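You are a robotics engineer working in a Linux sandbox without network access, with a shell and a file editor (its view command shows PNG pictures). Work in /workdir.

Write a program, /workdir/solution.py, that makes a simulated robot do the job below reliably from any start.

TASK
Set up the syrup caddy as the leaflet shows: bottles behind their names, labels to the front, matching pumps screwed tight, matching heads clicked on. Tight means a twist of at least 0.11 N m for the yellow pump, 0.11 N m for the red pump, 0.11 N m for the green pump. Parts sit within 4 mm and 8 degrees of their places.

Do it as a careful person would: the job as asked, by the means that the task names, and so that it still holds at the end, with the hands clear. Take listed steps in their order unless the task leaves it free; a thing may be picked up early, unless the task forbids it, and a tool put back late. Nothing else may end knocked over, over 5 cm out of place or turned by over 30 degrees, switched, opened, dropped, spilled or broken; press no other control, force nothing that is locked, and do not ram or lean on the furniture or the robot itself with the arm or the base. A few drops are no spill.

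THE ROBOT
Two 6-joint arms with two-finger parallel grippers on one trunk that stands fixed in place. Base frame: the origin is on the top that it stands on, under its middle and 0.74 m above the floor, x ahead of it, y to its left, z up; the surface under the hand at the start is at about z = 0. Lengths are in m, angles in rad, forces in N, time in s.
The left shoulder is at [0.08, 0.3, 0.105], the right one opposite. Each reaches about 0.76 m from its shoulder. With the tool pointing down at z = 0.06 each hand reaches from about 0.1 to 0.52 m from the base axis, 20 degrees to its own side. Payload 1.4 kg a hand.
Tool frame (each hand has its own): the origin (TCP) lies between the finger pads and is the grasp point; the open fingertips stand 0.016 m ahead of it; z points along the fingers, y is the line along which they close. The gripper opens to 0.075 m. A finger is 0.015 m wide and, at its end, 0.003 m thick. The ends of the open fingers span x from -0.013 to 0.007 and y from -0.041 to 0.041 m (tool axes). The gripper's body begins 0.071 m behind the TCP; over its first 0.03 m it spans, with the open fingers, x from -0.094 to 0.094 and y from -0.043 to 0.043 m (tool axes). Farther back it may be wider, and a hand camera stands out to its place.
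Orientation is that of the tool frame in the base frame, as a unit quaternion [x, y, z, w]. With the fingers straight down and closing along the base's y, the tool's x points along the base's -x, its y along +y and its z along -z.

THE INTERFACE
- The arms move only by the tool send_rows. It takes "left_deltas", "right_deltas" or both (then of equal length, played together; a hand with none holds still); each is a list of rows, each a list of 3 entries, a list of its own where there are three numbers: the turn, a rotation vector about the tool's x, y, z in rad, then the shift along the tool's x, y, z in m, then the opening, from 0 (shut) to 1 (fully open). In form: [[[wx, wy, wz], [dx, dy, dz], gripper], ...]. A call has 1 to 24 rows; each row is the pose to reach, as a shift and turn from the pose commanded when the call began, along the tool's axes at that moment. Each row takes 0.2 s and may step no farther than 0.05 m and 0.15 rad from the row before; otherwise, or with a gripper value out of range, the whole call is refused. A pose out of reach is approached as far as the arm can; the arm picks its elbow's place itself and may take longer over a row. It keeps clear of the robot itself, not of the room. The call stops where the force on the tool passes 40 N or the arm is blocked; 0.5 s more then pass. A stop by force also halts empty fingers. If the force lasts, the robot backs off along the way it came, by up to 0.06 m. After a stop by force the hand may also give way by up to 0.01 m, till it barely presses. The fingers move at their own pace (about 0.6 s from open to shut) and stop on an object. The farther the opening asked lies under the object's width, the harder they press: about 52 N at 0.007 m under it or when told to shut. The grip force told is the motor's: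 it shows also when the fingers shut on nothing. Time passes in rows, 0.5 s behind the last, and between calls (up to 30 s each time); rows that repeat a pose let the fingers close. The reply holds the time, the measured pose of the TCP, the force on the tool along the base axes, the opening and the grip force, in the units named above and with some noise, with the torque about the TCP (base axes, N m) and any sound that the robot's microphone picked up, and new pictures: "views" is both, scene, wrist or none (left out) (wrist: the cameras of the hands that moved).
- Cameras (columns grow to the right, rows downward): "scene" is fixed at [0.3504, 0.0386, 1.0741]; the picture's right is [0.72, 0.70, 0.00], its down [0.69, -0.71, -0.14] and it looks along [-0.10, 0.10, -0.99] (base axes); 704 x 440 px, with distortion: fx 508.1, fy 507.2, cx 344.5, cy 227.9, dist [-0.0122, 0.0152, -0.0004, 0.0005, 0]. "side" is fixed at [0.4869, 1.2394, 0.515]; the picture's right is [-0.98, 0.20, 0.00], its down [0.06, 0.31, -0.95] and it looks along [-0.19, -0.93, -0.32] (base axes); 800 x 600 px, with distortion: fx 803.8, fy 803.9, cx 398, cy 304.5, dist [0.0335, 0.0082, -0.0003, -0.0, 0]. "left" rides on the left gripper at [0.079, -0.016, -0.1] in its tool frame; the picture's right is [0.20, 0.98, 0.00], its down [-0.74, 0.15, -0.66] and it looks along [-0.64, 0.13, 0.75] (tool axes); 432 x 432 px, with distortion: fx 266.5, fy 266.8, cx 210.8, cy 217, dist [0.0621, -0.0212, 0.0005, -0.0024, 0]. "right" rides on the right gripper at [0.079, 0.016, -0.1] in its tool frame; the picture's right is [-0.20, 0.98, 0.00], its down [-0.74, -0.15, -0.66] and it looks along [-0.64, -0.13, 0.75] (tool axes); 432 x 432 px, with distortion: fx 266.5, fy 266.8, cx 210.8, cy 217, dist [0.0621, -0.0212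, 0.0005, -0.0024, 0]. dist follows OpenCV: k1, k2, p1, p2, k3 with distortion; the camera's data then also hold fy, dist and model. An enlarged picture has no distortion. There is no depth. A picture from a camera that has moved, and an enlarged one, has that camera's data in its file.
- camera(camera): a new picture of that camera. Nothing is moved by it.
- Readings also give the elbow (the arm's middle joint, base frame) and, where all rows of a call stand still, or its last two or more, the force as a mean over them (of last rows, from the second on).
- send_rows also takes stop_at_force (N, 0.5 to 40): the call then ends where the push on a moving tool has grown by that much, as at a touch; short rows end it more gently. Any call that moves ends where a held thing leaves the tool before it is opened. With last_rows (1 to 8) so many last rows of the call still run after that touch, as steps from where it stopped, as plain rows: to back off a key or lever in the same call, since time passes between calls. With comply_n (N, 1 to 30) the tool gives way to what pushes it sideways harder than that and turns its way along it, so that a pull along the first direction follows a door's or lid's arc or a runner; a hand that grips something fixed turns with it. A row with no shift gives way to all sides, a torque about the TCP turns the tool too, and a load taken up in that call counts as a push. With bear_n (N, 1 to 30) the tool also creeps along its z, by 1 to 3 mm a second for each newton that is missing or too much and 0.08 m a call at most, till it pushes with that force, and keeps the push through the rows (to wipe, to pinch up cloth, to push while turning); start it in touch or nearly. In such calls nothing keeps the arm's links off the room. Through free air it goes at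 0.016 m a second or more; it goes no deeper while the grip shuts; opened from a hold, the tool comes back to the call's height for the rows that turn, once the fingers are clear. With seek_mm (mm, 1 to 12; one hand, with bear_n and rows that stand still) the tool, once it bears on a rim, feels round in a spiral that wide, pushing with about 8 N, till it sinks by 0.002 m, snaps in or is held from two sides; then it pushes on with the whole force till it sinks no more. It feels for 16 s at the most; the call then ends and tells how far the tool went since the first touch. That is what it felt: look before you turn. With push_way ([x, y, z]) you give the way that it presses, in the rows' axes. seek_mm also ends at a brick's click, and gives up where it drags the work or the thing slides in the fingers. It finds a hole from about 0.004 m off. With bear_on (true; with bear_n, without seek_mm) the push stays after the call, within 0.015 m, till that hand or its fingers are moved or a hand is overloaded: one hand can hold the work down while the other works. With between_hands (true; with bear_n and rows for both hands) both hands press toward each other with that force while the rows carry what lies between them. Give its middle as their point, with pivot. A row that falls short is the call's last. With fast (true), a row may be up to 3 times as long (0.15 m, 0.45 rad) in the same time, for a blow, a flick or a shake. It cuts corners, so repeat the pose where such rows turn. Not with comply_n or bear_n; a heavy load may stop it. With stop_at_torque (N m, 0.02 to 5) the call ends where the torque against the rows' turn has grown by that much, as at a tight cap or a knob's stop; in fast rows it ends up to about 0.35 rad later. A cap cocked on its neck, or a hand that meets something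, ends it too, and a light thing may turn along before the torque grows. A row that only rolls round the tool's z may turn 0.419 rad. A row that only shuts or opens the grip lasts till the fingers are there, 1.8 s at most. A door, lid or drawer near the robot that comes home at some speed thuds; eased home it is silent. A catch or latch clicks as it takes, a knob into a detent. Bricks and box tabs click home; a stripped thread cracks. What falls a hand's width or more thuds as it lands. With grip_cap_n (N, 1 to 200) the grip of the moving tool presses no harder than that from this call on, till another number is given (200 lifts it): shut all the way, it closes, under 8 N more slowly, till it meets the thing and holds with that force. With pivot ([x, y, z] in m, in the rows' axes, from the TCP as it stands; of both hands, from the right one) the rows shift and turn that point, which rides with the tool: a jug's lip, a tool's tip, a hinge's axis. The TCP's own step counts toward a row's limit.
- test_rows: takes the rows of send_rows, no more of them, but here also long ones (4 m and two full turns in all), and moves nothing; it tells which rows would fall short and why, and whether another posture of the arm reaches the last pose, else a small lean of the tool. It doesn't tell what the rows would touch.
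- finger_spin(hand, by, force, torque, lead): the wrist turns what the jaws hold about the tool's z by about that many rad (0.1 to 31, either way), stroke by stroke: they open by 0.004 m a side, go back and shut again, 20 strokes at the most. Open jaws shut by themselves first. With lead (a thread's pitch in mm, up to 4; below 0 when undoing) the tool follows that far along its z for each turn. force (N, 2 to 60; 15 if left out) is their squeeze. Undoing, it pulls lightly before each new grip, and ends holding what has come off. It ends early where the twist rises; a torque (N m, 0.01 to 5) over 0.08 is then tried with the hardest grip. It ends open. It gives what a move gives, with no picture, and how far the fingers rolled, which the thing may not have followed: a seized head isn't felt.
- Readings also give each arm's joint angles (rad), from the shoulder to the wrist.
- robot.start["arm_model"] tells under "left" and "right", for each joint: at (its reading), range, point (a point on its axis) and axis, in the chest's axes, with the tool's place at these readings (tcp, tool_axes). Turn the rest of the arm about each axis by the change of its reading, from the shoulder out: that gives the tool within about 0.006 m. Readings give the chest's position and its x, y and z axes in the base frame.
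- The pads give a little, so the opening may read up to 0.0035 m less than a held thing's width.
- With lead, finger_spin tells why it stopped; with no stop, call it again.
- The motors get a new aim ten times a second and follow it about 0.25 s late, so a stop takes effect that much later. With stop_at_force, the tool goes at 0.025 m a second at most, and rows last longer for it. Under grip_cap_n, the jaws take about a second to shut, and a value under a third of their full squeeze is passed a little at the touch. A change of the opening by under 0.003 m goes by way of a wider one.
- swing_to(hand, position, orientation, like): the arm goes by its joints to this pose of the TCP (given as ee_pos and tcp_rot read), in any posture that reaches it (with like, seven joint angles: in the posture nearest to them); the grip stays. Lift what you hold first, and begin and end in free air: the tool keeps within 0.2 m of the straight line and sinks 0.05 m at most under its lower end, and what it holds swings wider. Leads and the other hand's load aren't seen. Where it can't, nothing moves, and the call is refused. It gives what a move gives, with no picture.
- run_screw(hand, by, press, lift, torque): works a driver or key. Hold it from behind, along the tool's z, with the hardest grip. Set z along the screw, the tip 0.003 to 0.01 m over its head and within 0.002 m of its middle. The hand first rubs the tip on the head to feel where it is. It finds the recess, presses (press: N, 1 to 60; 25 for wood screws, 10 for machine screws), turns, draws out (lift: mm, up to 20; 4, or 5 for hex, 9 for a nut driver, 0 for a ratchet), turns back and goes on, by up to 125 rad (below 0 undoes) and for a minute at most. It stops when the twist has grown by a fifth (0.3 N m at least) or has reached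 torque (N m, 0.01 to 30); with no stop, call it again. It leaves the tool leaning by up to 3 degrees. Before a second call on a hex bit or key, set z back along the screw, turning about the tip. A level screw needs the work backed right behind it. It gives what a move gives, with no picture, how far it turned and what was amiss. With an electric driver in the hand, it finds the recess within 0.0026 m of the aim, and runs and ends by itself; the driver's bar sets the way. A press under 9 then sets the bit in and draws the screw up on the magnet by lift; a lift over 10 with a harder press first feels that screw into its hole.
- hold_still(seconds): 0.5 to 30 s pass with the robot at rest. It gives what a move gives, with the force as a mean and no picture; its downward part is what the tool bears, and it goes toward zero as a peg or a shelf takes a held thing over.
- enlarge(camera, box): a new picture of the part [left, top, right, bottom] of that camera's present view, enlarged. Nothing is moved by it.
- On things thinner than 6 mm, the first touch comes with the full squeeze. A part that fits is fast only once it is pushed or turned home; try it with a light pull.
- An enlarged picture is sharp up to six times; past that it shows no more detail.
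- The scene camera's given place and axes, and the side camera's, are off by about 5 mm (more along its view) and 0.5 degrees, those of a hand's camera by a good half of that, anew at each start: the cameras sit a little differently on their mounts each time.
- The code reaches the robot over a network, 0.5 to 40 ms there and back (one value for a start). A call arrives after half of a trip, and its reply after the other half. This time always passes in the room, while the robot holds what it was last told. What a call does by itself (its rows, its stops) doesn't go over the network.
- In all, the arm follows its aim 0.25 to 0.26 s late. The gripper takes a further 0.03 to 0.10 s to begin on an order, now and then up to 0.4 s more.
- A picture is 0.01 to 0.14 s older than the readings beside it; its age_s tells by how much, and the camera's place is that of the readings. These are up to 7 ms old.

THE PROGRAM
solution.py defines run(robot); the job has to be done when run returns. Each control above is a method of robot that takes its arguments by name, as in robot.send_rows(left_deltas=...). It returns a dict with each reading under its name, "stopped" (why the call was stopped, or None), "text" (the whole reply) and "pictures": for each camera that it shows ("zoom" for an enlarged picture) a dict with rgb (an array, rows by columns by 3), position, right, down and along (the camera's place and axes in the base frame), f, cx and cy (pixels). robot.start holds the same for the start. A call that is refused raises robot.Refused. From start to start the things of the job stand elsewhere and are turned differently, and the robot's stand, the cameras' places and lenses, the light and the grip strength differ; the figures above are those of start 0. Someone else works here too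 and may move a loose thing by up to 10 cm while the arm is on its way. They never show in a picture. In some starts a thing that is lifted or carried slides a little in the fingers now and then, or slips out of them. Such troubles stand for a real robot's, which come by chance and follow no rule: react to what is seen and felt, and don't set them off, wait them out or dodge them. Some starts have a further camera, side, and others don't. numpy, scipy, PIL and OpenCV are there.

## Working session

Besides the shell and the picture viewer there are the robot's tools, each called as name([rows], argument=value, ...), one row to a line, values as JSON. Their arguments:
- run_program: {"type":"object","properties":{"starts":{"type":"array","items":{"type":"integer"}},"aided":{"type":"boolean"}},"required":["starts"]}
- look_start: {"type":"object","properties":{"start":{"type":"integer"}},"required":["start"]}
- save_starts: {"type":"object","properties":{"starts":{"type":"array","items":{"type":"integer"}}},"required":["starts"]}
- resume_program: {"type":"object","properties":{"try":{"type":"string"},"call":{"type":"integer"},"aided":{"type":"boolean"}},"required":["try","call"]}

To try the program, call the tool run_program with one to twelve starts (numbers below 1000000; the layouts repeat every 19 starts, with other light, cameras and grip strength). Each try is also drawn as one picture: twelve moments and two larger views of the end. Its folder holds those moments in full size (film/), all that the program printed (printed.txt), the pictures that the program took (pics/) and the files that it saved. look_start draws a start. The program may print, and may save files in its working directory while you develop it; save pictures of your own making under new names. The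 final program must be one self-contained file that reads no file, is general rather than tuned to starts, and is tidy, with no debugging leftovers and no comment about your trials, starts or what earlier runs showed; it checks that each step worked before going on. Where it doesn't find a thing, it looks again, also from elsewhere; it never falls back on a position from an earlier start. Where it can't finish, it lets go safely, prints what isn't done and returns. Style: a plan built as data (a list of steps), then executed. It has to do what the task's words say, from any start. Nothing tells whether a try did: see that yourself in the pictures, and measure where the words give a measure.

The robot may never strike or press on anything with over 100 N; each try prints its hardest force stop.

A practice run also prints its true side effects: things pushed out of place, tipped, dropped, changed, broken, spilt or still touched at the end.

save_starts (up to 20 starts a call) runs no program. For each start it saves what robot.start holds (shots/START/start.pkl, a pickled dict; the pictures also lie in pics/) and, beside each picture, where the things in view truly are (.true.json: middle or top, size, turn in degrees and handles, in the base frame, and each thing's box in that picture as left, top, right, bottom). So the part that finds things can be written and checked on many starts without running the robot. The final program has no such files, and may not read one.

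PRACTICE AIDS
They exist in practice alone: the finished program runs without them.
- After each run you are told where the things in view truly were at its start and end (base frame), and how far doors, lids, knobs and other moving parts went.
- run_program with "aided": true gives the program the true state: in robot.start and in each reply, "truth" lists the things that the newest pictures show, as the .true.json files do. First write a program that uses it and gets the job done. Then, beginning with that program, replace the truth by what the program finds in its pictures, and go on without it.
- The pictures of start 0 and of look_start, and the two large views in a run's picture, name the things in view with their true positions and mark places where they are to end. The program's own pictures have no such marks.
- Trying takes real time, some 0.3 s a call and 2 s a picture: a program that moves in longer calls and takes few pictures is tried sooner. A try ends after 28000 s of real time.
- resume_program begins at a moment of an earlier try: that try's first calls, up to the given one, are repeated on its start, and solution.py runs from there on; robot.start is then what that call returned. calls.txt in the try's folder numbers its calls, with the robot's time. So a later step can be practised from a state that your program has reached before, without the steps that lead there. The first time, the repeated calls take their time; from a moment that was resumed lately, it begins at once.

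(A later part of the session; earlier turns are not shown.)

run_program(starts=[138,137,139,152,153,154,155,156,157,159,160,161], aided=true)

```text
start 138: the program ran to its end; ended at 982 s after 699 calls; force stops 0; side effects: none; picture: runs/035_start138/film.png
truly, at the start (base frame, m): small vanilla bottle middle [0.331, 0.384, 0.062], turned -79.0 degrees; small cherry bottle middle [0.463, 0.158, 0.062], turned -158.0 degrees; small mint bottle middle [0.553, 0.309, 0.062], turned 52.0 degrees; yellow pump middle [0.278, 0.009, 0.089], turned -143.0 degrees; yellow pump head middle [0.136, 0.21, 0.011], turned -179.0 degrees; red pump middle [0.378, 0.083, 0.089], turned -143.0 degrees; red pump head middle [0.158, 0.046, 0.011], turned -152.0 degrees; green pump middle [0.328, 0.046, 0.089], turned -143.0 degrees; green pump head middle [0.13, 0.002, 0.011], turned -125.0 degrees; syrup caddy middle [0.315, 0.216, 0.018], turned -135.0 degrees; pump stand middle [0.328, 0.046, 0.056], turned -143.0 degrees; syrup leaflet middle [0.539, -0.088, 0.133], turned -136.0 degrees
truly, at the end (base frame, m): small vanilla bottle middle [0.378, 0.279, 0.071], turned -137.0 degrees; small cherry bottle middle [0.315, 0.216, 0.071], turned -137.0 degrees; small mint bottle middle [0.251, 0.152, 0.071], turned -136.0 degrees; yellow pump middle [0.378, 0.279, 0.096], turned -94.0 degrees; yellow pump head middle [0.37, 0.288, 0.165], turned -135.0 degrees; red pump middle [0.315, 0.216, 0.096], turned -123.0 degrees; red pump head middle [0.306, 0.224, 0.165], turned -135.0 degrees; green pump middle [0.251, 0.152, 0.096], turned -137.0 degrees; green pump head middle [0.243, 0.16, 0.165], turned -135.0 degrees
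The caddy is set up.

start 137: the program ran to its end; ended at 1028 s after 960 calls; force stops 0; side effects: none; picture: runs/035_start137/film.png
truly, at the start (base frame, m): small vanilla bottle middle [0.4, 0.428, 0.062], turned -152.0 degrees; small cherry bottle middle [0.438, 0.173, 0.062], turned 5.0 degrees; small mint bottle middle [0.506, 0.288, 0.062], turned -85.0 degrees; yellow pump middle [0.263, -0.029, 0.089], turned -157.0 degrees; yellow pump head middle [0.105, 0.152, 0.011], turned -131.0 degrees; red pump middle [0.377, 0.018, 0.089], turned -157.0 degrees; red pump head middle [0.07, 0.105, 0.011], turned -86.0 degrees; green pump middle [0.32, -0.006, 0.089], turned -157.0 degrees; green pump head middle [0.099, -0.052, 0.011], turned -101.0 degrees; syrup caddy middle [0.315, 0.216, 0.018], turned -135.0 degrees; pump stand middle [0.32, -0.006, 0.056], turned -157.0 degrees; syrup leaflet middle [0.616, -0.031, 0.133], turned -138.0 degrees
truly, at the end (base frame, m): small vanilla bottle middle [0.4, 0.428, 0.062], turned -152.0 degrees; small cherry bottle middle [0.438, 0.173, 0.062], turned 5.0 degrees; small mint bottle middle [0.506, 0.288, 0.062], turned -85.0 degrees; yellow pump middle [0.263, -0.029, 0.089], turned -157.0 degrees; yellow pump head middle [0.105, 0.152, 0.011], turned -131.0 degrees; red pump middle [0.377, 0.018, 0.089], turned -157.0 degrees; red pump head middle [0.07, 0.105, 0.011], turned -86.0 degrees; green pump middle [0.32, -0.006, 0.089], turned -157.0 degrees; green pump head middle [0.099, -0.052, 0.011], turned -101.0 degrees; syrup caddy middle [0.315, 0.216, 0.018], turned -135.0 degrees; pump stand middle [0.32, -0.006, 0.056], turned -157.0 degrees
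 hand does not find its bearings. 202
Could not look the table over: the left hand does not find its bearings. 244
Could not find everything: there is no clear way for the hand. 244
Could not look the table over: the left hand does not find its bearings. 287
Could not find everything: the left hand does not find its bearings. 329
Could not look the table over: the left hand does not find its bearings. 369
Could not read the names on the caddy: the left hand does not find its bearings. 389
Could not look the table over: the left hand does not find its bearings. 432
Could not read the names on the caddy: the left hand does not find its bearings. 452
Could not look the table over: the left hand does not find its bearings. 492
Could not read the names on the caddy: the left hand does not find its bearings. 510
Could not look the table over: the left hand does not find its bearings. 552
Could not read the names on the caddy: the left hand does not find its bearings. 569
Could not look the table over: the left hand does not find its bearings. 609
Could not read the names on the caddy: the left hand does not find its bearings. 628
Could not look the table over: the left hand does not find its bearings. 668
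Could not look the caddy over: the left hand does not find its bearings. 707
Could not look the table over: the left hand does not find its bearings. 749
Could not look the caddy over: the left hand does not find its bearings. 789
Could not look the table over: the left hand does not find its bearings. 833
Could not look the caddy over: the left hand does not find its bearings. 876
Could not look the table over: there is no clear way for the hand. 877
Could not look the caddy over: there is no clear way for the hand. 877
Could not look the table over: the left hand does not find its bearings. 920
Could not look the caddy over: the left hand does not find its bearings. 959
Could not look the table over: there is no clear way for the hand. 960
Could not park the left arm: there is no clear way for the hand. 960
Not done: find everything; read the names on the caddy; stand the yellow bottle behind its name; stand the red bottle behind its name; stand the green bottle behind its name; put the yellow pump into its bottle; screw the yellow pump tight; put the red pump into its bottle; screw the red pump tight; put the green pump into its bottle; screw the green pump tight; click the yellow head on; click the red head on; click the green head on; look the caddy over.

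start 139: the program ran to its end; ended at 42 s after 6 calls; force stops 1, the hardest at 40 N; side effects: none; picture: runs/035_start139/film.png
truly, at the start (base frame, m): small vanilla bottle middle [0.378, 0.469, 0.062], turned 34.0 degrees; small cherry bottle middle [0.445, 0.194, 0.062], turned -154.0 degrees; small mint bottle middle [0.473, 0.304, 0.062], turned 44.0 degrees; yellow pump middle [0.278, 0.043, 0.089], turned -153.0 degrees; yellow pump head middle [0.132, 0.237, 0.011], turned -172.0 degrees; red pump middle [0.388, 0.099, 0.089], turned -153.0 degrees; red pump head middle [0.117, 0.089, 0.011], turned -122.0 degrees; green pump middle [0.333, 0.071, 0.089], turned -153.0 degrees; green pump head middle [0.189, -0.04, 0.011], turned -147.0 degrees; syrup caddy middle [0.279, 0.251, 0.018], turned -135.0 degrees; pump stand middle [0.333, 0.071, 0.056], turned -153.0 degrees; syrup leaflet middle [0.495, -0.065, 0.133], turned -139.0 degrees
truly, at the end (base frame, m): small vanilla bottle middle [0.378, 0.469, 0.062], turned 34.0 degrees; small cherry bottle middle [0.445, 0.194, 0.062], turned -154.0 degrees; small mint bottle middle [0.473, 0.304, 0.062], turned 44.0 degrees; yellow pump middle [0.278, 0.043, 0.089], turned -153.0 degrees; yellow pump head middle [0.132, 0.237, 0.011], turned -172.0 degrees; red pump middle [0.388, 0.099, 0.089], turned -153.0 degrees; red pump head middle [0.117, 0.089, 0.011], turned -122.0 degrees; green pump middle [0.333, 0.071, 0.089], turned -153.0 degrees; green pump head middle [0.189, -0.04, 0.011], turned -147.0 degrees; syrup caddy middle [0.279, 0.251, 0.018], turned -135.0 degrees; pump stand middle [0.333, 0.071, 0.056], turned -153.0 degrees
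e over: there is no clear way for the hand. 6
Could not find everything: there is no clear way for the hand. 6
Could not look the table over: there is no clear way for the hand. 6
Could not find everything: there is no clear way for the hand. 6
Could not look the table over: there is no clear way for the hand. 6
Could not find everything: there is no clear way for the hand. 6
Could not look the table over: there is no clear way for the hand. 6
Could not find everything: there is no clear way for the hand. 6
Could not look the table over: there is no clear way for the hand. 6
Could not read the names on the caddy: the caddy has not been found. 6
Could not look the table over: there is no clear way for the hand. 6
Could not read the names on the caddy: the caddy has not been found. 6
Could not look the table over: there is no clear way for the hand. 6
Could not read the names on the caddy: the caddy has not been found. 6
Could not look the table over: there is no clear way for the hand. 6
Could not read the names on the caddy: the caddy has not been found. 6
Could not look the table over: there is no clear way for the hand. 6
Could not read the names on the caddy: the caddy has not been found. 6
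Could not look the table over: there is no clear way for the hand. 6
Could not look the caddy over: there is no clear way for the hand. 6
Could not look the table over: there is no clear way for the hand. 6
Could not look the caddy over: there is no clear way for the hand. 6
Could not look the table over: there is no clear way for the hand. 6
Could not look the caddy over: there is no clear way for the hand. 6
Could not look the table over: there is no clear way for the hand. 6
Could not look the caddy over: there is no clear way for the hand. 6
Could not look the table over: there is no clear way for the hand. 6
Could not look the caddy over: there is no clear way for the hand. 6
Could not look the table over: there is no clear way for the hand. 6
Could not park the right arm: there is no clear way for the hand. 6
Not done: find everything; read the names on the caddy; stand the yellow bottle behind its name; stand the red bottle behind its name; stand the green bottle behind its name; put the yellow pump into its bottle; screw the yellow pump tight; put the red pump into its bottle; screw the red pump tight; put the green pump into its bottle; screw the green pump tight; click the yellow head on; click the red head on; click the green head on; look the caddy over.

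start 152: the program ran to its end; ended at 959 s after 903 calls; force stops 0; side effects: none; picture: runs/035_start152/film.png
truly, at the start (base frame, m): small vanilla bottle middle [0.407, 0.279, 0.062], turned 78.0 degrees; small cherry bottle middle [0.424, 0.051, 0.062], turned -137.0 degrees; small mint bottle middle [0.497, 0.243, 0.062], turned -151.0 degrees; yellow pump middle [0.232, -0.161, 0.089], turned -130.0 degrees; yellow pump head middle [0.109, 0.015, 0.011], turned -149.0 degrees; red pump middle [0.312, -0.066, 0.089], turned -130.0 degrees; red pump head middle [0.156, -0.101, 0.011], turned -93.0 degrees; green pump middle [0.272, -0.113, 0.089], turned -130.0 degrees; green pump head middle [0.027, -0.116, 0.011], turned -126.0 degrees; syrup caddy middle [0.279, 0.11, 0.018], turned -135.0 degrees; pump stand middle [0.272, -0.113, 0.056], turned -130.0 degrees; syrup leaflet middle [0.524, -0.146, 0.133], turned -141.0 degrees
truly, at the end (base frame, m): small vanilla bottle middle [0.343, 0.173, 0.071], turned -137.0 degrees; small cherry bottle middle [0.279, 0.11, 0.071], turned -137.0 degrees; small mint bottle middle [0.216, 0.046, 0.071], turned -138.0 degrees; yellow pump middle [0.343, 0.173, 0.096], turned -93.0 degrees; yellow pump head middle [0.335, 0.182, 0.165], turned -135.0 degrees; red pump middle [0.279, 0.11, 0.096], turned -122.0 degrees; red pump head middle [0.271, 0.118, 0.165], turned -136.0 degrees; green pump middle [0.216, 0.046, 0.096], turned -123.0 degrees; green pump head middle [0.207, 0.055, 0.165], turned -136.0 degrees; syrup leaflet middle [0.524, -0.146, 0.133], turned -141.0 degrees; pump stand middle [0.272, -0.113, 0.056], turned -130.0 degrees
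Could not click the green head on: the green head is not where it was thought to be. 582
The caddy is set up.

start 153: the program ran to its end; ended at 899 s after 569 calls; force stops 0; side effects: none; picture: runs/035_start153/film.png
truly, at the start (base frame, m): small vanilla bottle middle [0.118, -0.078, 0.062], turned -7.0 degrees; small cherry bottle middle [0.279, -0.014, 0.062], turned 17.0 degrees; small mint bottle middle [0.129, 0.062, 0.062], turned 86.0 degrees; yellow pump middle [0.583, -0.22, 0.089], turned -28.0 degrees; yellow pump head middle [0.41, -0.309, 0.011], turned -41.0 degrees; red pump middle [0.474, -0.161, 0.089], turned -28.0 degrees; red pump head middle [0.34, -0.372, 0.011], turned -14.0 degrees; green pump middle [0.528, -0.19, 0.089], turned -28.0 degrees; green pump head middle [0.44, -0.454, 0.011], turned -2.0 degrees; pump stand middle [0.528, -0.19, 0.056], turned -28.0 degrees; syrup caddy middle [0.279, -0.18, 0.018], turned -45.0 degrees; syrup leaflet middle [0.562, 0.076, 0.133], turned -45.0 degrees
truly, at the end (base frame, m): small vanilla bottle middle [0.215, -0.117, 0.071], turned -46.0 degrees; small cherry bottle middle [0.28, -0.18, 0.071], turned -47.0 degrees; small mint bottle middle [0.344, -0.244, 0.071], turned -45.0 degrees; yellow pump middle [0.215, -0.117, 0.096], turned 13.0 degrees; yellow pump head middle [0.207, -0.125, 0.165], turned -44.0 degrees; red pump middle [0.28, -0.18, 0.096], turned -14.0 degrees; red pump head middle [0.271, -0.189, 0.165], turned -44.0 degrees; green pump middle [0.344, -0.244, 0.096], turned -31.0 degrees; green pump head middle [0.336, -0.252, 0.165], turned -45.0 degrees
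Could not stand the red bottle behind its name: the right arm was stopped: stopped in row 12 (right hand): the held thing left the tool; the commanded pose is now the measured one. 83
The caddy is set up.

start 154: the program ran to its end; ended at 1042 s after 719 calls; force stops 0; side effects: none; picture: runs/035_start154/film.png
truly, at the start (base frame, m): small vanilla bottle middle [0.379, 0.367, 0.062], turned -47.0 degrees; small cherry bottle middle [0.438, 0.103, 0.062], turned 100.0 degrees; small mint bottle middle [0.541, 0.237, 0.062], turned 51.0 degrees; yellow pump middle [0.294, -0.071, 0.089], turned -164.0 degrees; yellow pump head middle [0.121, 0.098, 0.011], turned -131.0 degrees; red pump middle [0.413, -0.036, 0.089], turned -164.0 degrees; red pump head middle [0.158, 0.008, 0.011], turned 80.0 degrees; green pump middle [0.354, -0.054, 0.089], turned -164.0 degrees; green pump head middle [0.108, -0.056, 0.011], turned -107.0 degrees; syrup caddy middle [0.315, 0.145, 0.018], turned -135.0 degrees; pump stand middle [0.354, -0.054, 0.056], turned -164.0 degrees; syrup leaflet middle [0.566, -0.127, 0.133], turned -136.0 degrees
truly, at the end (base frame, m): small vanilla bottle middle [0.379, 0.209, 0.071], turned -137.0 degrees; small cherry bottle middle [0.315, 0.145, 0.071], turned -137.0 degrees; small mint bottle middle [0.251, 0.081, 0.071], turned -138.0 degrees; yellow pump middle [0.379, 0.209, 0.096], turned -120.0 degrees; yellow pump head middle [0.37, 0.217, 0.165], turned -135.0 degrees; red pump middle [0.315, 0.145, 0.096], turned -135.0 degrees; red pump head middle [0.307, 0.153, 0.165], turned -135.0 degrees; green pump middle [0.251, 0.081, 0.096], turned -168.0 degrees; green pump head middle [0.243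, 0.09, 0.165], turned -135.0 degrees; syrup leaflet middle [0.566, -0.127, 0.133], turned -136.0 degrees
The caddy is set up.

start 155: the program ran to its end; ended at 917 s after 736 calls; force stops 0; side effects: none; picture: runs/035_start155/film.png
truly, at the start (base frame, m): small vanilla bottle middle [0.439, 0.37, 0.062], turned -128.0 degrees; small cherry bottle middle [0.464, 0.176, 0.062], turned -19.0 degrees; small mint bottle middle [0.535, 0.275, 0.062], turned -151.0 degrees; yellow pump middle [0.255, -0.03, 0.089], turned -143.0 degrees; yellow pump head middle [0.148, 0.216, 0.011], turned -152.0 degrees; red pump middle [0.354, 0.045, 0.089], turned -143.0 degrees; red pump head middle [0.103, 0.143, 0.011], turned -122.0 degrees; green pump middle [0.304, 0.007, 0.089], turned -143.0 degrees; green pump head middle [0.153, -0.048, 0.011], turned -131.0 degrees; syrup caddy middle [0.315, 0.216, 0.018], turned -135.0 degrees; pump stand middle [0.304, 0.007, 0.056], turned -143.0 degrees; syrup leaflet middle [0.562, -0.025, 0.133], turned -127.0 degrees
truly, at the end (base frame, m): small vanilla bottle middle [0.378, 0.279, 0.071], turned -137.0 degrees; small cherry bottle middle [0.315, 0.216, 0.071], turned -137.0 degrees; small mint bottle middle [0.251, 0.152, 0.071], turned -137.0 degrees; yellow pump middle [0.378, 0.279, 0.096], turned -93.0 degrees; yellow pump head middle [0.37, 0.288, 0.165], turned -135.0 degrees; red pump middle [0.315, 0.216, 0.096], turned -123.0 degrees; red pump head middle [0.306, 0.224, 0.165], turned -135.0 degrees; green pump middle [0.251, 0.152, 0.096], turned -136.0 degrees; green pump head middle [0.242, 0.16, 0.165], turned -135.0 degrees; pump stand middle [0.304, 0.007, 0.056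], turned -143.0 degrees; syrup leaflet middle [0.562, -0.025, 0.133], turned -127.0 degrees
The caddy is set up.

start 156: the program ran to its end; ended at 852 s after 531 calls; force stops 0; side effects: none; picture: runs/035_start156/film.png
truly, at the start (base frame, m): small vanilla bottle middle [0.4, 0.428, 0.062], turned -152.0 degrees; small cherry bottle middle [0.438, 0.173, 0.062], turned 5.0 degrees; small mint bottle middle [0.506, 0.288, 0.062], turned -85.0 degrees; yellow pump middle [0.263, -0.029, 0.089], turned -157.0 degrees; yellow pump head middle [0.105, 0.152, 0.011], turned -131.0 degrees; red pump middle [0.377, 0.018, 0.089], turned -157.0 degrees; red pump head middle [0.07, 0.105, 0.011], turned -86.0 degrees; green pump middle [0.32, -0.006, 0.089], turned -157.0 degrees; green pump head middle [0.099, -0.052, 0.011], turned -101.0 degrees; syrup caddy middle [0.315, 0.216, 0.018], turned -135.0 degrees; pump stand middle [0.32, -0.006, 0.056], turned -157.0 degrees; syrup leaflet middle [0.616, -0.031, 0.133], turned -138.0 degrees
truly, at the end (base frame, m): small vanilla bottle middle [0.378, 0.279, 0.071], turned -137.0 degrees; small cherry bottle middle [0.315, 0.216, 0.071], turned -137.0 degrees; small mint bottle middle [0.251, 0.152, 0.071], turned -136.0 degrees; yellow pump middle [0.378, 0.279, 0.096], turned -107.0 degrees; yellow pump head middle [0.37, 0.288, 0.165], turned -136.0 degrees; red pump middle [0.315, 0.216, 0.096], turned -138.0 degrees; red pump head middle [0.306, 0.224, 0.165], turned -135.0 degrees; green pump middle [0.251, 0.152, 0.096], turned -151.0 degrees; green pump head middle [0.243, 0.16, 0.165], turned -136.0 degrees; pump stand middle [0.32, -0.006, 0.056], turned -157.0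 degrees
The caddy is set up.

start 157: the program ran to its end; ended at 1080 s after 769 calls; force stops 0; side effects: none; picture: runs/035_start157/film.png
truly, at the start (base frame, m): small vanilla bottle middle [0.331, 0.384, 0.062], turned -79.0 degrees; small cherry bottle middle [0.463, 0.158, 0.062], turned -158.0 degrees; small mint bottle middle [0.553, 0.309, 0.062], turned 52.0 degrees; yellow pump middle [0.278, 0.009, 0.089], turned -143.0 degrees; yellow pump head middle [0.136, 0.21, 0.011], turned -179.0 degrees; red pump middle [0.378, 0.083, 0.089], turned -143.0 degrees; red pump head middle [0.158, 0.046, 0.011], turned -152.0 degrees; green pump middle [0.328, 0.046, 0.089], turned -143.0 degrees; green pump head middle [0.13, 0.002, 0.011], turned -125.0 degrees; syrup caddy middle [0.315, 0.216, 0.018], turned -135.0 degrees; pump stand middle [0.328, 0.046, 0.056], turned -143.0 degrees; syrup leaflet middle [0.539, -0.087, 0.133], turned -136.0 degrees
truly, at the end (base frame, m): small vanilla bottle middle [0.379, 0.279, 0.071], turned -137.0 degrees; small cherry bottle middle [0.315, 0.216, 0.071], turned -137.0 degrees; small mint bottle middle [0.251, 0.152, 0.071], turned -137.0 degrees; yellow pump middle [0.379, 0.279, 0.096], turned -90.0 degrees; yellow pump head middle [0.37, 0.288, 0.165], turned -136.0 degrees; red pump middle [0.315, 0.216, 0.096], turned -123.0 degrees; red pump head middle [0.306, 0.224, 0.165], turned -136.0 degrees; green pump middle [0.251, 0.152, 0.096], turned -136.0 degrees; green pump head middle [0.242, 0.161, 0.165], turned -135.0 degrees; syrup leaflet middle [0.539, -0.087, 0.133], turned -136.0 degrees
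Could not click the green head on: the left arm was stopped: stopped in row 11 (left hand): the held thing left the tool; the commanded pose is now the measured one. 644
The caddy is set up.

start 159: the program ran to its end; ended at 828 s after 532 calls; force stops 0; side effects: none; picture: runs/035_start159/film.png
truly, at the start (base frame, m): small vanilla bottle middle [0.467, 0.38, 0.062], turned 96.0 degrees; small cherry bottle middle [0.4, 0.028, 0.062], turned -152.0 degrees; small mint bottle middle [0.487, 0.075, 0.062], turned -134.0 degrees; yellow pump middle [0.22, -0.125, 0.089], turned -128.0 degrees; yellow pump head middle [0.201, -0.001, 0.011], turned -49.0 degrees; red pump middle [0.296, -0.027, 0.089], turned -128.0 degrees; red pump head middle [0.146, 0.082, 0.011], turned -140.0 degrees; green pump middle [0.258, -0.076, 0.089], turned -128.0 degrees; green pump head middle [0.092, -0.1, 0.011], turned -159.0 degrees; syrup caddy middle [0.315, 0.145, 0.018], turned -135.0 degrees; pump stand middle [0.258, -0.076, 0.056], turned -128.0 degrees; syrup leaflet middle [0.534, -0.106, 0.133], turned -138.0 degrees
truly, at the end (base frame, m): small vanilla bottle middle [0.379, 0.209, 0.071], turned -137.0 degrees; small cherry bottle middle [0.315, 0.145, 0.071], turned -136.0 degrees; small mint bottle middle [0.251, 0.081, 0.071], turned -136.0 degrees; yellow pump middle [0.379, 0.209, 0.096], turned -78.0 degrees; yellow pump head middle [0.37, 0.217, 0.165], turned -135.0 degrees; red pump middle [0.315, 0.145, 0.096], turned -107.0 degrees; red pump head middle [0.306, 0.153, 0.165], turned -135.0 degrees; green pump middle [0.251, 0.081, 0.096], turned -106.0 degrees; green pump head middle [0.242, 0.089, 0.165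], turned -135.0 degrees; syrup leaflet middle [0.534, -0.106, 0.133], turned -138.0 degrees; pump stand middle [0.258, -0.076, 0.056], turned -128.0 degrees
The caddy is set up.

start 160: the program ran to its end; ended at 977 s after 724 calls; force stops 0; side effects: none; picture: runs/035_start160/film.png
truly, at the start (base frame, m): small vanilla bottle middle [0.392, 0.26, 0.062], turned -153.0 degrees; small cherry bottle middle [0.353, 0.099, 0.062], turned -7.0 degrees; small mint bottle middle [0.503, 0.131, 0.062], turned -98.0 degrees; yellow pump middle [0.218, -0.133, 0.089], turned -120.0 degrees; yellow pump head middle [0.108, 0.026, 0.011], turned -150.0 degrees; red pump middle [0.279, -0.026, 0.089], turned -120.0 degrees; red pump head middle [0.087, -0.052, 0.011], turned -123.0 degrees; green pump middle [0.249, -0.08, 0.089], turned -120.0 degrees; green pump head middle [0.049, 0.103, 0.011], turned -144.0 degrees; syrup caddy middle [0.244, 0.145, 0.018], turned -135.0 degrees; pump stand middle [0.249, -0.08, 0.056], turned -120.0 degrees; syrup leaflet middle [0.572, -0.053, 0.133], turned -131.0 degrees
truly, at the end (base frame, m): small vanilla bottle middle [0.308, 0.208, 0.071], turned -137.0 degrees; small cherry bottle middle [0.244, 0.144, 0.071], turned -136.0 degrees; small mint bottle middle [0.18, 0.081, 0.071], turned -137.0 degrees; yellow pump middle [0.308, 0.208, 0.096], turned -55.0 degrees; yellow pump head middle [0.299, 0.217, 0.165], turned -136.0 degrees; red pump middle [0.244, 0.144, 0.096], turned -106.0 degrees; red pump head middle [0.235, 0.153, 0.165], turned -135.0 degrees; green pump middle [0.18, 0.081, 0.096], turned -122.0 degrees; green pump head middle [0.171, 0.09, 0.165], turned -135.0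 degrees; pump stand middle [0.249, -0.08, 0.056], turned -120.0 degrees; syrup leaflet middle [0.572, -0.053, 0.133], turned -131.0 degrees
The caddy is set up.

start 161: the program ran to its end; ended at 937 s after 597 calls; force stops 0; side effects: none; picture: runs/035_start161/film.png
truly, at the start (base frame, m): small vanilla bottle middle [0.436, 0.372, 0.062], turned 59.0 degrees; small cherry bottle middle [0.478, 0.184, 0.062], turned 156.0 degrees; small mint bottle middle [0.524, 0.338, 0.062], turned -87.0 degrees; yellow pump middle [0.312, -0.056, 0.089], turned -112.0 degrees; yellow pump head middle [0.211, 0.05, 0.011], turned -156.0 degrees; red pump middle [0.359, 0.059, 0.089], turned -112.0 degrees; red pump head middle [0.133, 0.038, 0.011], turned -142.0 degrees; green pump middle [0.336, 0.001, 0.089], turned -112.0 degrees; green pump head middle [0.078, 0.092, 0.011], turned -147.0 degrees; syrup caddy middle [0.315, 0.216, 0.018], turned -135.0 degrees; pump stand middle [0.336, 0.001, 0.056], turned -112.0 degrees; syrup leaflet middle [0.554, -0.063, 0.133], turned -132.0 degrees
truly, at the end (base frame, m): small vanilla bottle middle [0.378, 0.279, 0.071], turned -138.0 degrees; small cherry bottle middle [0.315, 0.216, 0.071], turned -137.0 degrees; small mint bottle middle [0.251, 0.152, 0.071], turned -137.0 degrees; yellow pump middle [0.378, 0.279, 0.096], turned -77.0 degrees; yellow pump head middle [0.37, 0.288, 0.165], turned -135.0 degrees; red pump middle [0.315, 0.216, 0.096], turned -93.0 degrees; red pump head middle [0.306, 0.224, 0.165], turned -135.0 degrees; green pump middle [0.251, 0.152, 0.096], turned -93.0 degrees; green pump head middle [0.242, 0.161, 0.165], turned -135.0 degrees; syrup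 leaflet middle [0.554, -0.063, 0.133], turned -132.0 degrees; pump stand middle [0.336, 0.001, 0.056], turned -112.0 degrees
The caddy is set up.
```

```bash
cd /workdir; for r in 035_start139 035_start137; do echo == $r; grep -v "label" runs/$r/say.txt | head -$([ $r = 035_start139 ] && echo 12 || echo 52) | cut -c1-200; done; head -3 runs/035_start139/printed.txt
```

```text
== 035_start139
STEP raise the hands 1
 search leaflet leaflet 0.62 [468 -294 -0];
STEP find everything 4
TROUBLE the right arm was stopped: stopped in row 10 (right hand): the force on the tool passed its limit at 40 N (the readings are from after the stop); the commanded pose is now the measured one
STEP free the left hand 6
STEP free the right hand 6
STEP look the table over 6
TROUBLE there is no clear way for the hand
STEP find everything 6
TROUBLE there is no clear way for the hand
STEP free the left hand 6
STEP free the right hand 6
== 035_start137
STEP raise the hands 1
 search leaflet leaflet 0.77 [536 49 0];
STEP find everything 4
 search leaflet leaflet 0.94 [540 46 -0];
 search caddy caddy 0.90 [305 223 -0];
 search stand stand 0.53 [39 542 0];
 search green bottle bottle 0.46 [492 297 0];
 search red bottle bottle 0.64 [425 182 -0];
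 search yellow bottle bottle 0.92 [385 435 -0];
 search green pump
 search red pump
 search yellow pump
 search green head head 1.00 [98 -48 -0];
 search red head head 0.99 [69 112 0];
 search yellow head head 0.94 [101 150 0];
 search green pump pump 0.11 green bottle [489 296 111];
 search red pump pump 0.06 stand [86 583 111];
 search yellow pump pump 0.28 yellow bottle [390 433 114];
 fingers 0.89 {'fingers': np.float64(0.8918918918918919)}
 #29 [-16.1 -12.4 -0.9] s13 f87 | 
 #32 [24.4 9.6 1 ] s15 f48 | 
 #35 [-24.3 -8.4 0.9] s17 f86 | 
 #38 [15 -20.7 -7.9] s5 f67 | 
 #41 [33.8 -14.7 -1.2] s6 f73 | 
 #44 [-11.9 32.2 -13.6] c26 gb21 rb18 yb5 f93 | 
TROUBLE the left hand does not find its bearings
STEP free the left hand 45
STEP free the right hand 46
STEP look the table over 46
 search leaflet leaflet 0.94 [538 47 0];
 out of place stand 0.29
 search stand stand 0.32 [22 525 -0];
 out of place stand 0.29
 search green pump pump 0.11 green bottle [489 295 112];
 search red pump pump 0.07 stand [86 585 111];
 search yellow pump pump 0.29 yellow bottle [390 434 113];
 search green pump pump 0.14 green bottle [488 295 112];
 search red pump pump 0.05 stand [85 583 111];
 search yellow pump
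 fingers 0.68 {'fingers': np.float64(0.6621621621621622)}
 fingers 0.5 {'fingers': np.float64(0.5)}
 fingers 0.8 {'fingers': np.float64(0.7972972972972973)}
 #74 [-16.9 -4.4 2.5] s22 f78 | 
 #77 [4.4 -25.3 -7.3] s4 f78 | 
 #80 [-20.2 5 1.7] s15 f62 | 
 #84 [10.7 1.8 9.8] c24 gb9 rb22 yb1 f85 | 
TROUBLE the left hand does not find its bearings
STEP find everything 85
 search leaflet leaflet 0.94 [538 48 -0];
 out of place stand 0.28
 search stand stand 0.34 [20 523 -0];
 out of place stand 0.28
Could not find everything: the right arm was stopped: stopped in row 10 (right hand): the force on the tool passed its limit at 40 N (the readings are from after the stop); the commanded pose is now the measured one. 6
Could not look the table over: there is no clear way for the hand. 6
Could not find everything: there is no clear way for the hand. 6
```

View /workdir/runs/035_start139/pics/000_scene.png

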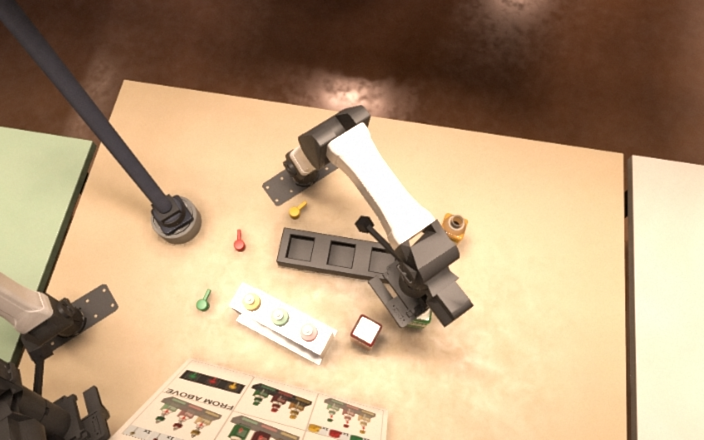

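View /workdir/runs/035_start139/film.png

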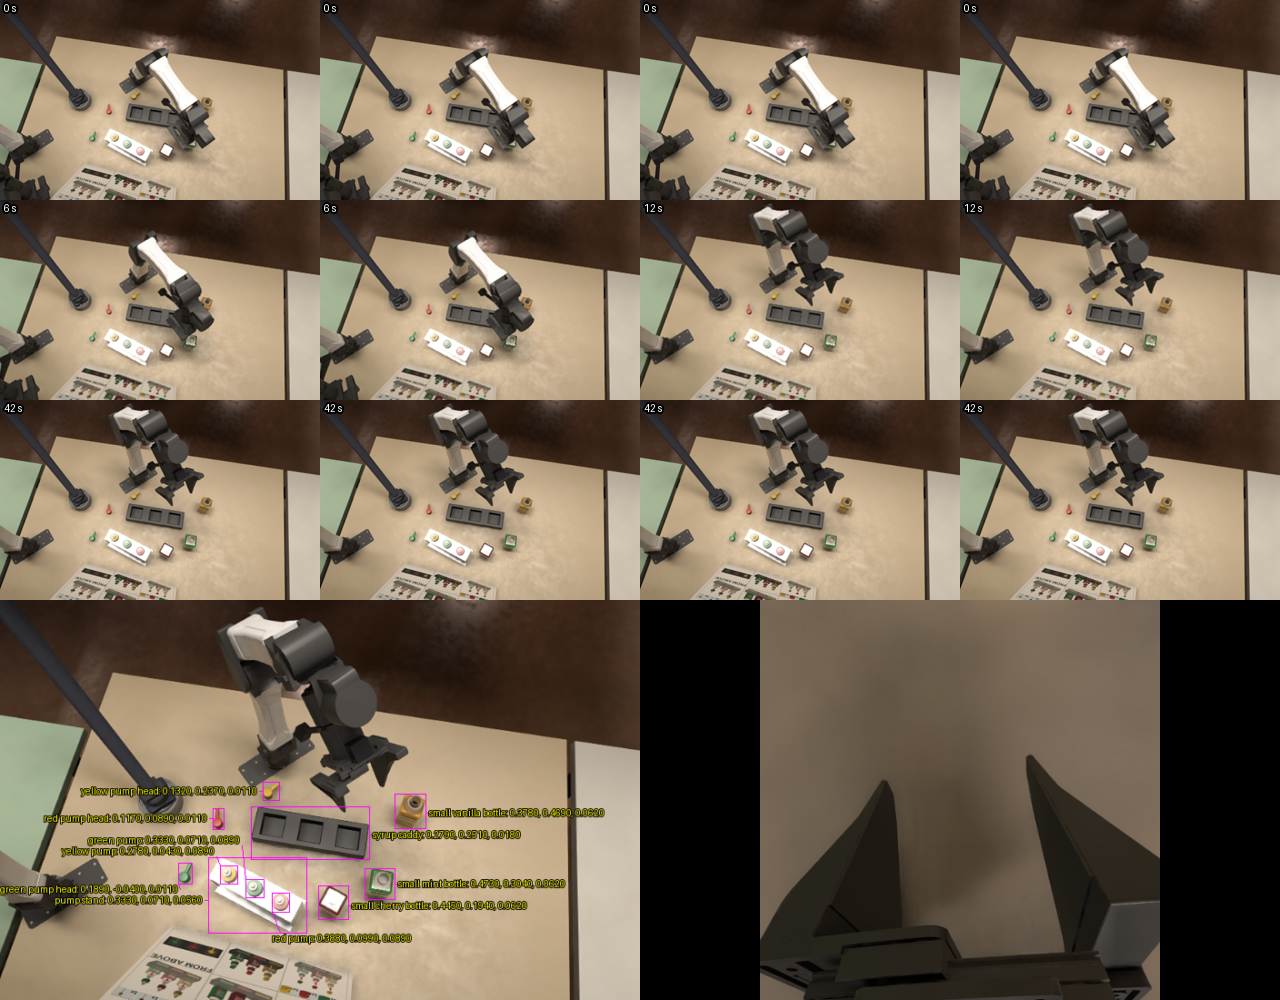

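```bash
cd /workdir; ls shots | wc -l; ls shots | sort -n | tr '\n' ' '; ls runs/035_start137/pics | grep scene.png | head -4; cat dev/lay.py | head -20; cat dev/harness.py | head -40
```

```text
39
0 1 2 3 4 5 6 7 8 9 10 11 12 13 14 15 16 17 18 19 20 21 22 23 24 25 26 27 28 29 30 31 32 33 34 35 36 37 39 000_scene.png
001_scene.png
008_scene.png
020_scene.png
import sys,json,glob,pickle;sys.path.insert(0,'dev')
import numpy as np,cv2
def truth(s):
    out={}
    for f in glob.glob(f'/workdir/shots/{s}/pics/*.true.json'):
        for t in json.load(open(f))['things']: out[t['name']]=t
    return out
def layout(k):
    out={}
    for s in (k+19,k):
        out.update(truth(s))
    return out
if __name__=='__main__':
    ims=[]
    for k in range(19):
        tr=layout(k);st=pickle.load(open(f'shots/{k}/start.pkl','rb'))
        im=np.full((400,400,3),255,np.uint8);P=lambda p:(int(200-p[1]*400),int(340-p[0]*400))
        for n,t in tr.items():
            c=np.array(t['centre'][:2]);y=np.radians(t['yaw']);R=np.array([[np.cos(y),-np.sin(y)],[np.sin(y),np.cos(y)]]);s=np.array(t['size'][:2])/2
            col=(0,200,220) if 'yellow' in n or 'vanilla' in n else (0,0,220) if 'red' in n or 'cherry' in n else (0,160,0) if 'green' in n or 'mint' in n else (90,90,90)
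def truth_things(tr):
    out={}
    for t in tr:
        n=t['name'];c=np.array(t['centre'],float);y=t['yaw']*DEG
        col=[v for k,v in dict(vanilla='yellow',cherry='red',mint='green',yellow='yellow',red='red',green='green').items() if k in n]
        col=col[0] if col else None
        kind=n.split()[-1]
        if kind not in('leaflet','caddy','bottle','pump','head','stand'): continue
        if kind=='leaflet': T=upright(c,y)@pose(rot(0,-30*DEG),(0,-.093,-c[2]))
        else: T=upright(c,y)@shift({'caddy':(0,0,-.018),'bottle':(0,0,-.062),'pump':(0,0,.023),'head':(0,.012,-.011),'stand':(0,0,-.056)}[kind])
        th=Thing(kind,col,T);th.tilt=t.get('tilt');out[th.name]=th
    return out
def sh(t): return np.r_[t[:3]*1000,t[3:]/DEG].round(1)
def seed(W,tr):
    for t in truth_things(tr).values(): W.add(t,spread(2,0.3,0.2,1.5) if t.kind!='pump' else spread(2,.6,1,.01))
class Fake:
    def __init__(s,st): s.start=st
```

View /workdir/runs/035_start137/pics/008_scene.png

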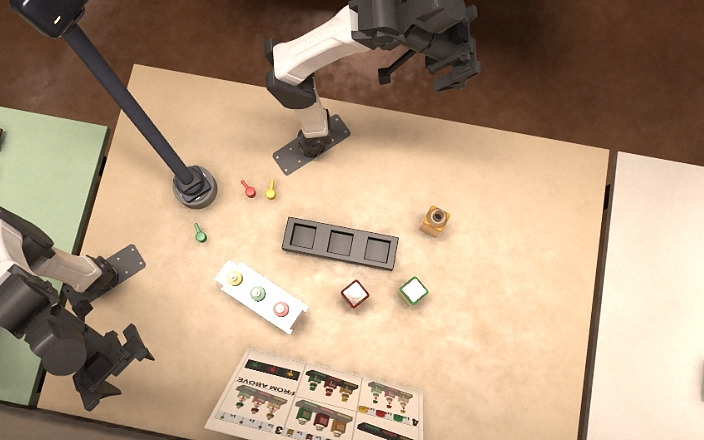

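save_starts(starts=[137,139,1000,1001,1002,1003,1004,1005,1006,1007,1008,1009,1010,1011,1012,1013,1014,1015,1016,1017])

```text
shots/137: start.pkl, pics/000_scene.true.json, pics/000_right.true.json, pics/000_left.true.json, pics/000_side.true.json
shots/139: start.pkl, pics/000_scene.true.json, pics/000_right.true.json, pics/000_left.true.json, pics/000_side.true.json
shots/1000: start.pkl, pics/000_scene.true.json, pics/000_right.true.json, pics/000_left.true.json, pics/000_side.true.json
shots/1001: start.pkl, pics/000_scene.true.json, pics/000_right.true.json, pics/000_left.true.json, pics/000_side.true.json
shots/1002: start.pkl, pics/000_scene.true.json, pics/000_right.true.json, pics/000_left.true.json, pics/000_side.true.json
shots/1003: start.pkl, pics/000_scene.true.json, pics/000_right.true.json, pics/000_left.true.json, pics/000_side.true.json
shots/1004: start.pkl, pics/000_scene.true.json, pics/000_right.true.json, pics/000_left.true.json, pics/000_side.true.json
shots/1005: start.pkl, pics/000_scene.true.json, pics/000_right.true.json, pics/000_left.true.json, pics/000_side.true.json
shots/1006: start.pkl, pics/000_scene.true.json, pics/000_right.true.json, pics/000_left.true.json, pics/000_side.true.json
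shots/1007: start.pkl, pics/000_scene.true.json, pics/000_right.true.json, pics/000_left.true.json, pics/000_side.true.json
shots/1008: start.pkl, pics/000_scene.true.json, pics/000_right.true.json, pics/000_left.true.json, pics/000_side.true.json
shots/1009: start.pkl, pics/000_scene.true.json, pics/000_right.true.json, pics/000_left.true.json, pics/000_side.true.json
shots/1010: start.pkl, pics/000_scene.true.json, pics/000_right.true.json, pics/000_left.true.json, pics/000_side.true.json
shots/1011: start.pkl, pics/000_scene.true.json, pics/000_right.true.json, pics/000_left.true.json, pics/000_side.true.json
shots/1012: start.pkl, pics/000_scene.true.json, pics/000_right.true.json, pics/000_left.true.json, pics/000_side.true.json
shots/1013: start.pkl, pics/000_scene.true.json, pics/000_right.true.json, pics/000_left.true.json, pics/000_side.true.json
shots/1014: start.pkl, pics/000_scene.true.json, pics/000_right.true.json, pics/000_left.true.json, pics/000_side.true.json
shots/1015: start.pkl, pics/000_scene.true.json, pics/000_right.true.json, pics/000_left.true.json, pics/000_side.true.json
shots/1016: start.pkl, pics/000_scene.true.json, pics/000_right.true.json, pics/000_left.true.json, pics/000_side.true.json
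shots/1017: start.pkl, pics/000_scene.true.json, pics/000_right.true.json, pics/000_left.true.json, pics/000_side.true.json
```

save_starts(starts=[1018,1019,1020,1021,1022,1023,1024,1025,1026,1027,1028,1029,1030,1031,1032,1033,1034,1035,1036,1037])

```text
shots/1018: start.pkl, pics/000_scene.true.json, pics/000_right.true.json, pics/000_left.true.json, pics/000_side.true.json
shots/1019: start.pkl, pics/000_scene.true.json, pics/000_right.true.json, pics/000_left.true.json, pics/000_side.true.json
shots/1020: start.pkl, pics/000_scene.true.json, pics/000_right.true.json, pics/000_left.true.json, pics/000_side.true.json
shots/1021: start.pkl, pics/000_scene.true.json, pics/000_right.true.json, pics/000_left.true.json, pics/000_side.true.json
shots/1022: start.pkl, pics/000_scene.true.json, pics/000_right.true.json, pics/000_left.true.json, pics/000_side.true.json
shots/1023: start.pkl, pics/000_scene.true.json, pics/000_right.true.json, pics/000_left.true.json, pics/000_side.true.json
shots/1024: start.pkl, pics/000_scene.true.json, pics/000_right.true.json, pics/000_left.true.json, pics/000_side.true.json
shots/1025: start.pkl, pics/000_scene.true.json, pics/000_right.true.json, pics/000_left.true.json, pics/000_side.true.json
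shots/1026: start.pkl, pics/000_scene.true.json, pics/000_right.true.json, pics/000_left.true.json, pics/000_side.true.json
shots/1027: start.pkl, pics/000_scene.true.json, pics/000_right.true.json, pics/000_left.true.json, pics/000_side.true.json
shots/1028: start.pkl, pics/000_scene.true.json, pics/000_right.true.json, pics/000_left.true.json, pics/000_side.true.json
shots/1029: start.pkl, pics/000_scene.true.json, pics/000_right.true.json, pics/000_left.true.json, pics/000_side.true.json
shots/1030: start.pkl, pics/000_scene.true.json, pics/000_right.true.json, pics/000_left.true.json, pics/000_side.true.json
shots/1031: start.pkl, pics/000_scene.true.json, pics/000_right.true.json, pics/000_left.true.json, pics/000_side.true.json
shots/1032: start.pkl, pics/000_scene.true.json, pics/000_right.true.json, pics/000_left.true.json, pics/000_side.true.json
shots/1033: start.pkl, pics/000_scene.true.json, pics/000_right.true.json, pics/000_left.true.json, pics/000_side.true.json
shots/1034: start.pkl, pics/000_scene.true.json, pics/000_right.true.json, pics/000_left.true.json, pics/000_side.true.json
shots/1035: start.pkl, pics/000_scene.true.json, pics/000_right.true.json, pics/000_left.true.json, pics/000_side.true.json
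shots/1036: start.pkl, pics/000_scene.true.json, pics/000_right.true.json, pics/000_left.true.json, pics/000_side.true.json
shots/1037: start.pkl, pics/000_scene.true.json, pics/000_right.true.json, pics/000_left.true.json, pics/000_side.true.json
```

save_starts(starts=[1038,1039,1040,1041,1042,1043,1044,1045,1046,1047,1048,1049,1050,1051,1052,1053,1054,1055,1056,1057])

```text
shots/1038: start.pkl, pics/000_scene.true.json, pics/000_right.true.json, pics/000_left.true.json, pics/000_side.true.json
shots/1039: start.pkl, pics/000_scene.true.json, pics/000_right.true.json, pics/000_left.true.json, pics/000_side.true.json
shots/1040: start.pkl, pics/000_scene.true.json, pics/000_right.true.json, pics/000_left.true.json, pics/000_side.true.json
shots/1041: start.pkl, pics/000_scene.true.json, pics/000_right.true.json, pics/000_left.true.json, pics/000_side.true.json
shots/1042: start.pkl, pics/000_scene.true.json, pics/000_right.true.json, pics/000_left.true.json, pics/000_side.true.json
shots/1043: start.pkl, pics/000_scene.true.json, pics/000_right.true.json, pics/000_left.true.json, pics/000_side.true.json
shots/1044: start.pkl, pics/000_scene.true.json, pics/000_right.true.json, pics/000_left.true.json, pics/000_side.true.json
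shots/1045: start.pkl, pics/000_scene.true.json, pics/000_right.true.json, pics/000_left.true.json, pics/000_side.true.json
shots/1046: start.pkl, pics/000_scene.true.json, pics/000_right.true.json, pics/000_left.true.json, pics/000_side.true.json
shots/1047: start.pkl, pics/000_scene.true.json, pics/000_right.true.json, pics/000_left.true.json, pics/000_side.true.json
shots/1048: start.pkl, pics/000_scene.true.json, pics/000_right.true.json, pics/000_left.true.json, pics/000_side.true.json
shots/1049: start.pkl, pics/000_scene.true.json, pics/000_right.true.json, pics/000_left.true.json, pics/000_side.true.json
shots/1050: start.pkl, pics/000_scene.true.json, pics/000_right.true.json, pics/000_left.true.json, pics/000_side.true.json
shots/1051: start.pkl, pics/000_scene.true.json, pics/000_right.true.json, pics/000_left.true.json, pics/000_side.true.json
shots/1052: start.pkl, pics/000_scene.true.json, pics/000_right.true.json, pics/000_left.true.json, pics/000_side.true.json
shots/1053: start.pkl, pics/000_scene.true.json, pics/000_right.true.json, pics/000_left.true.json, pics/000_side.true.json
shots/1054: start.pkl, pics/000_scene.true.json, pics/000_right.true.json, pics/000_left.true.json, pics/000_side.true.json
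shots/1055: start.pkl, pics/000_scene.true.json, pics/000_right.true.json, pics/000_left.true.json, pics/000_side.true.json
shots/1056: start.pkl, pics/000_scene.true.json, pics/000_right.true.json, pics/000_left.true.json, pics/000_side.true.json
shots/1057: start.pkl, pics/000_scene.true.json, pics/000_right.true.json, pics/000_left.true.json, pics/000_side.true.json
```

save_starts(starts=[1058,1059,1060,1061,1062,1063,1064,1065,1066,1067,1068,1069,1070,1071,1072,1073,1074,1075,1076,1077])

```text
shots/1058: start.pkl, pics/000_scene.true.json, pics/000_right.true.json, pics/000_left.true.json, pics/000_side.true.json
shots/1059: start.pkl, pics/000_scene.true.json, pics/000_right.true.json, pics/000_left.true.json, pics/000_side.true.json
shots/1060: start.pkl, pics/000_scene.true.json, pics/000_right.true.json, pics/000_left.true.json, pics/000_side.true.json
shots/1061: start.pkl, pics/000_scene.true.json, pics/000_right.true.json, pics/000_left.true.json, pics/000_side.true.json
shots/1062: start.pkl, pics/000_scene.true.json, pics/000_right.true.json, pics/000_left.true.json, pics/000_side.true.json
shots/1063: start.pkl, pics/000_scene.true.json, pics/000_right.true.json, pics/000_left.true.json, pics/000_side.true.json
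shots/1064: start.pkl, pics/000_scene.true.json, pics/000_right.true.json, pics/000_left.true.json, pics/000_side.true.json
shots/1065: start.pkl, pics/000_scene.true.json, pics/000_right.true.json, pics/000_left.true.json, pics/000_side.true.json
shots/1066: start.pkl, pics/000_scene.true.json, pics/000_right.true.json, pics/000_left.true.json, pics/000_side.true.json
shots/1067: start.pkl, pics/000_scene.true.json, pics/000_right.true.json, pics/000_left.true.json, pics/000_side.true.json
shots/1068: start.pkl, pics/000_scene.true.json, pics/000_right.true.json, pics/000_left.true.json, pics/000_side.true.json
shots/1069: start.pkl, pics/000_scene.true.json, pics/000_right.true.json, pics/000_left.true.json, pics/000_side.true.json
shots/1070: start.pkl, pics/000_scene.true.json, pics/000_right.true.json, pics/000_left.true.json, pics/000_side.true.json
shots/1071: start.pkl, pics/000_scene.true.json, pics/000_right.true.json, pics/000_left.true.json, pics/000_side.true.json
shots/1072: start.pkl, pics/000_scene.true.json, pics/000_right.true.json, pics/000_left.true.json, pics/000_side.true.json
shots/1073: start.pkl, pics/000_scene.true.json, pics/000_right.true.json, pics/000_left.true.json, pics/000_side.true.json
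shots/1074: start.pkl, pics/000_scene.true.json, pics/000_right.true.json, pics/000_left.true.json, pics/000_side.true.json
shots/1075: start.pkl, pics/000_scene.true.json, pics/000_right.true.json, pics/000_left.true.json, pics/000_side.true.json
shots/1076: start.pkl, pics/000_scene.true.json, pics/000_right.true.json, pics/000_left.true.json, pics/000_side.true.json
shots/1077: start.pkl, pics/000_scene.true.json, pics/000_right.true.json, pics/000_left.true.json, pics/000_side.true.json
```

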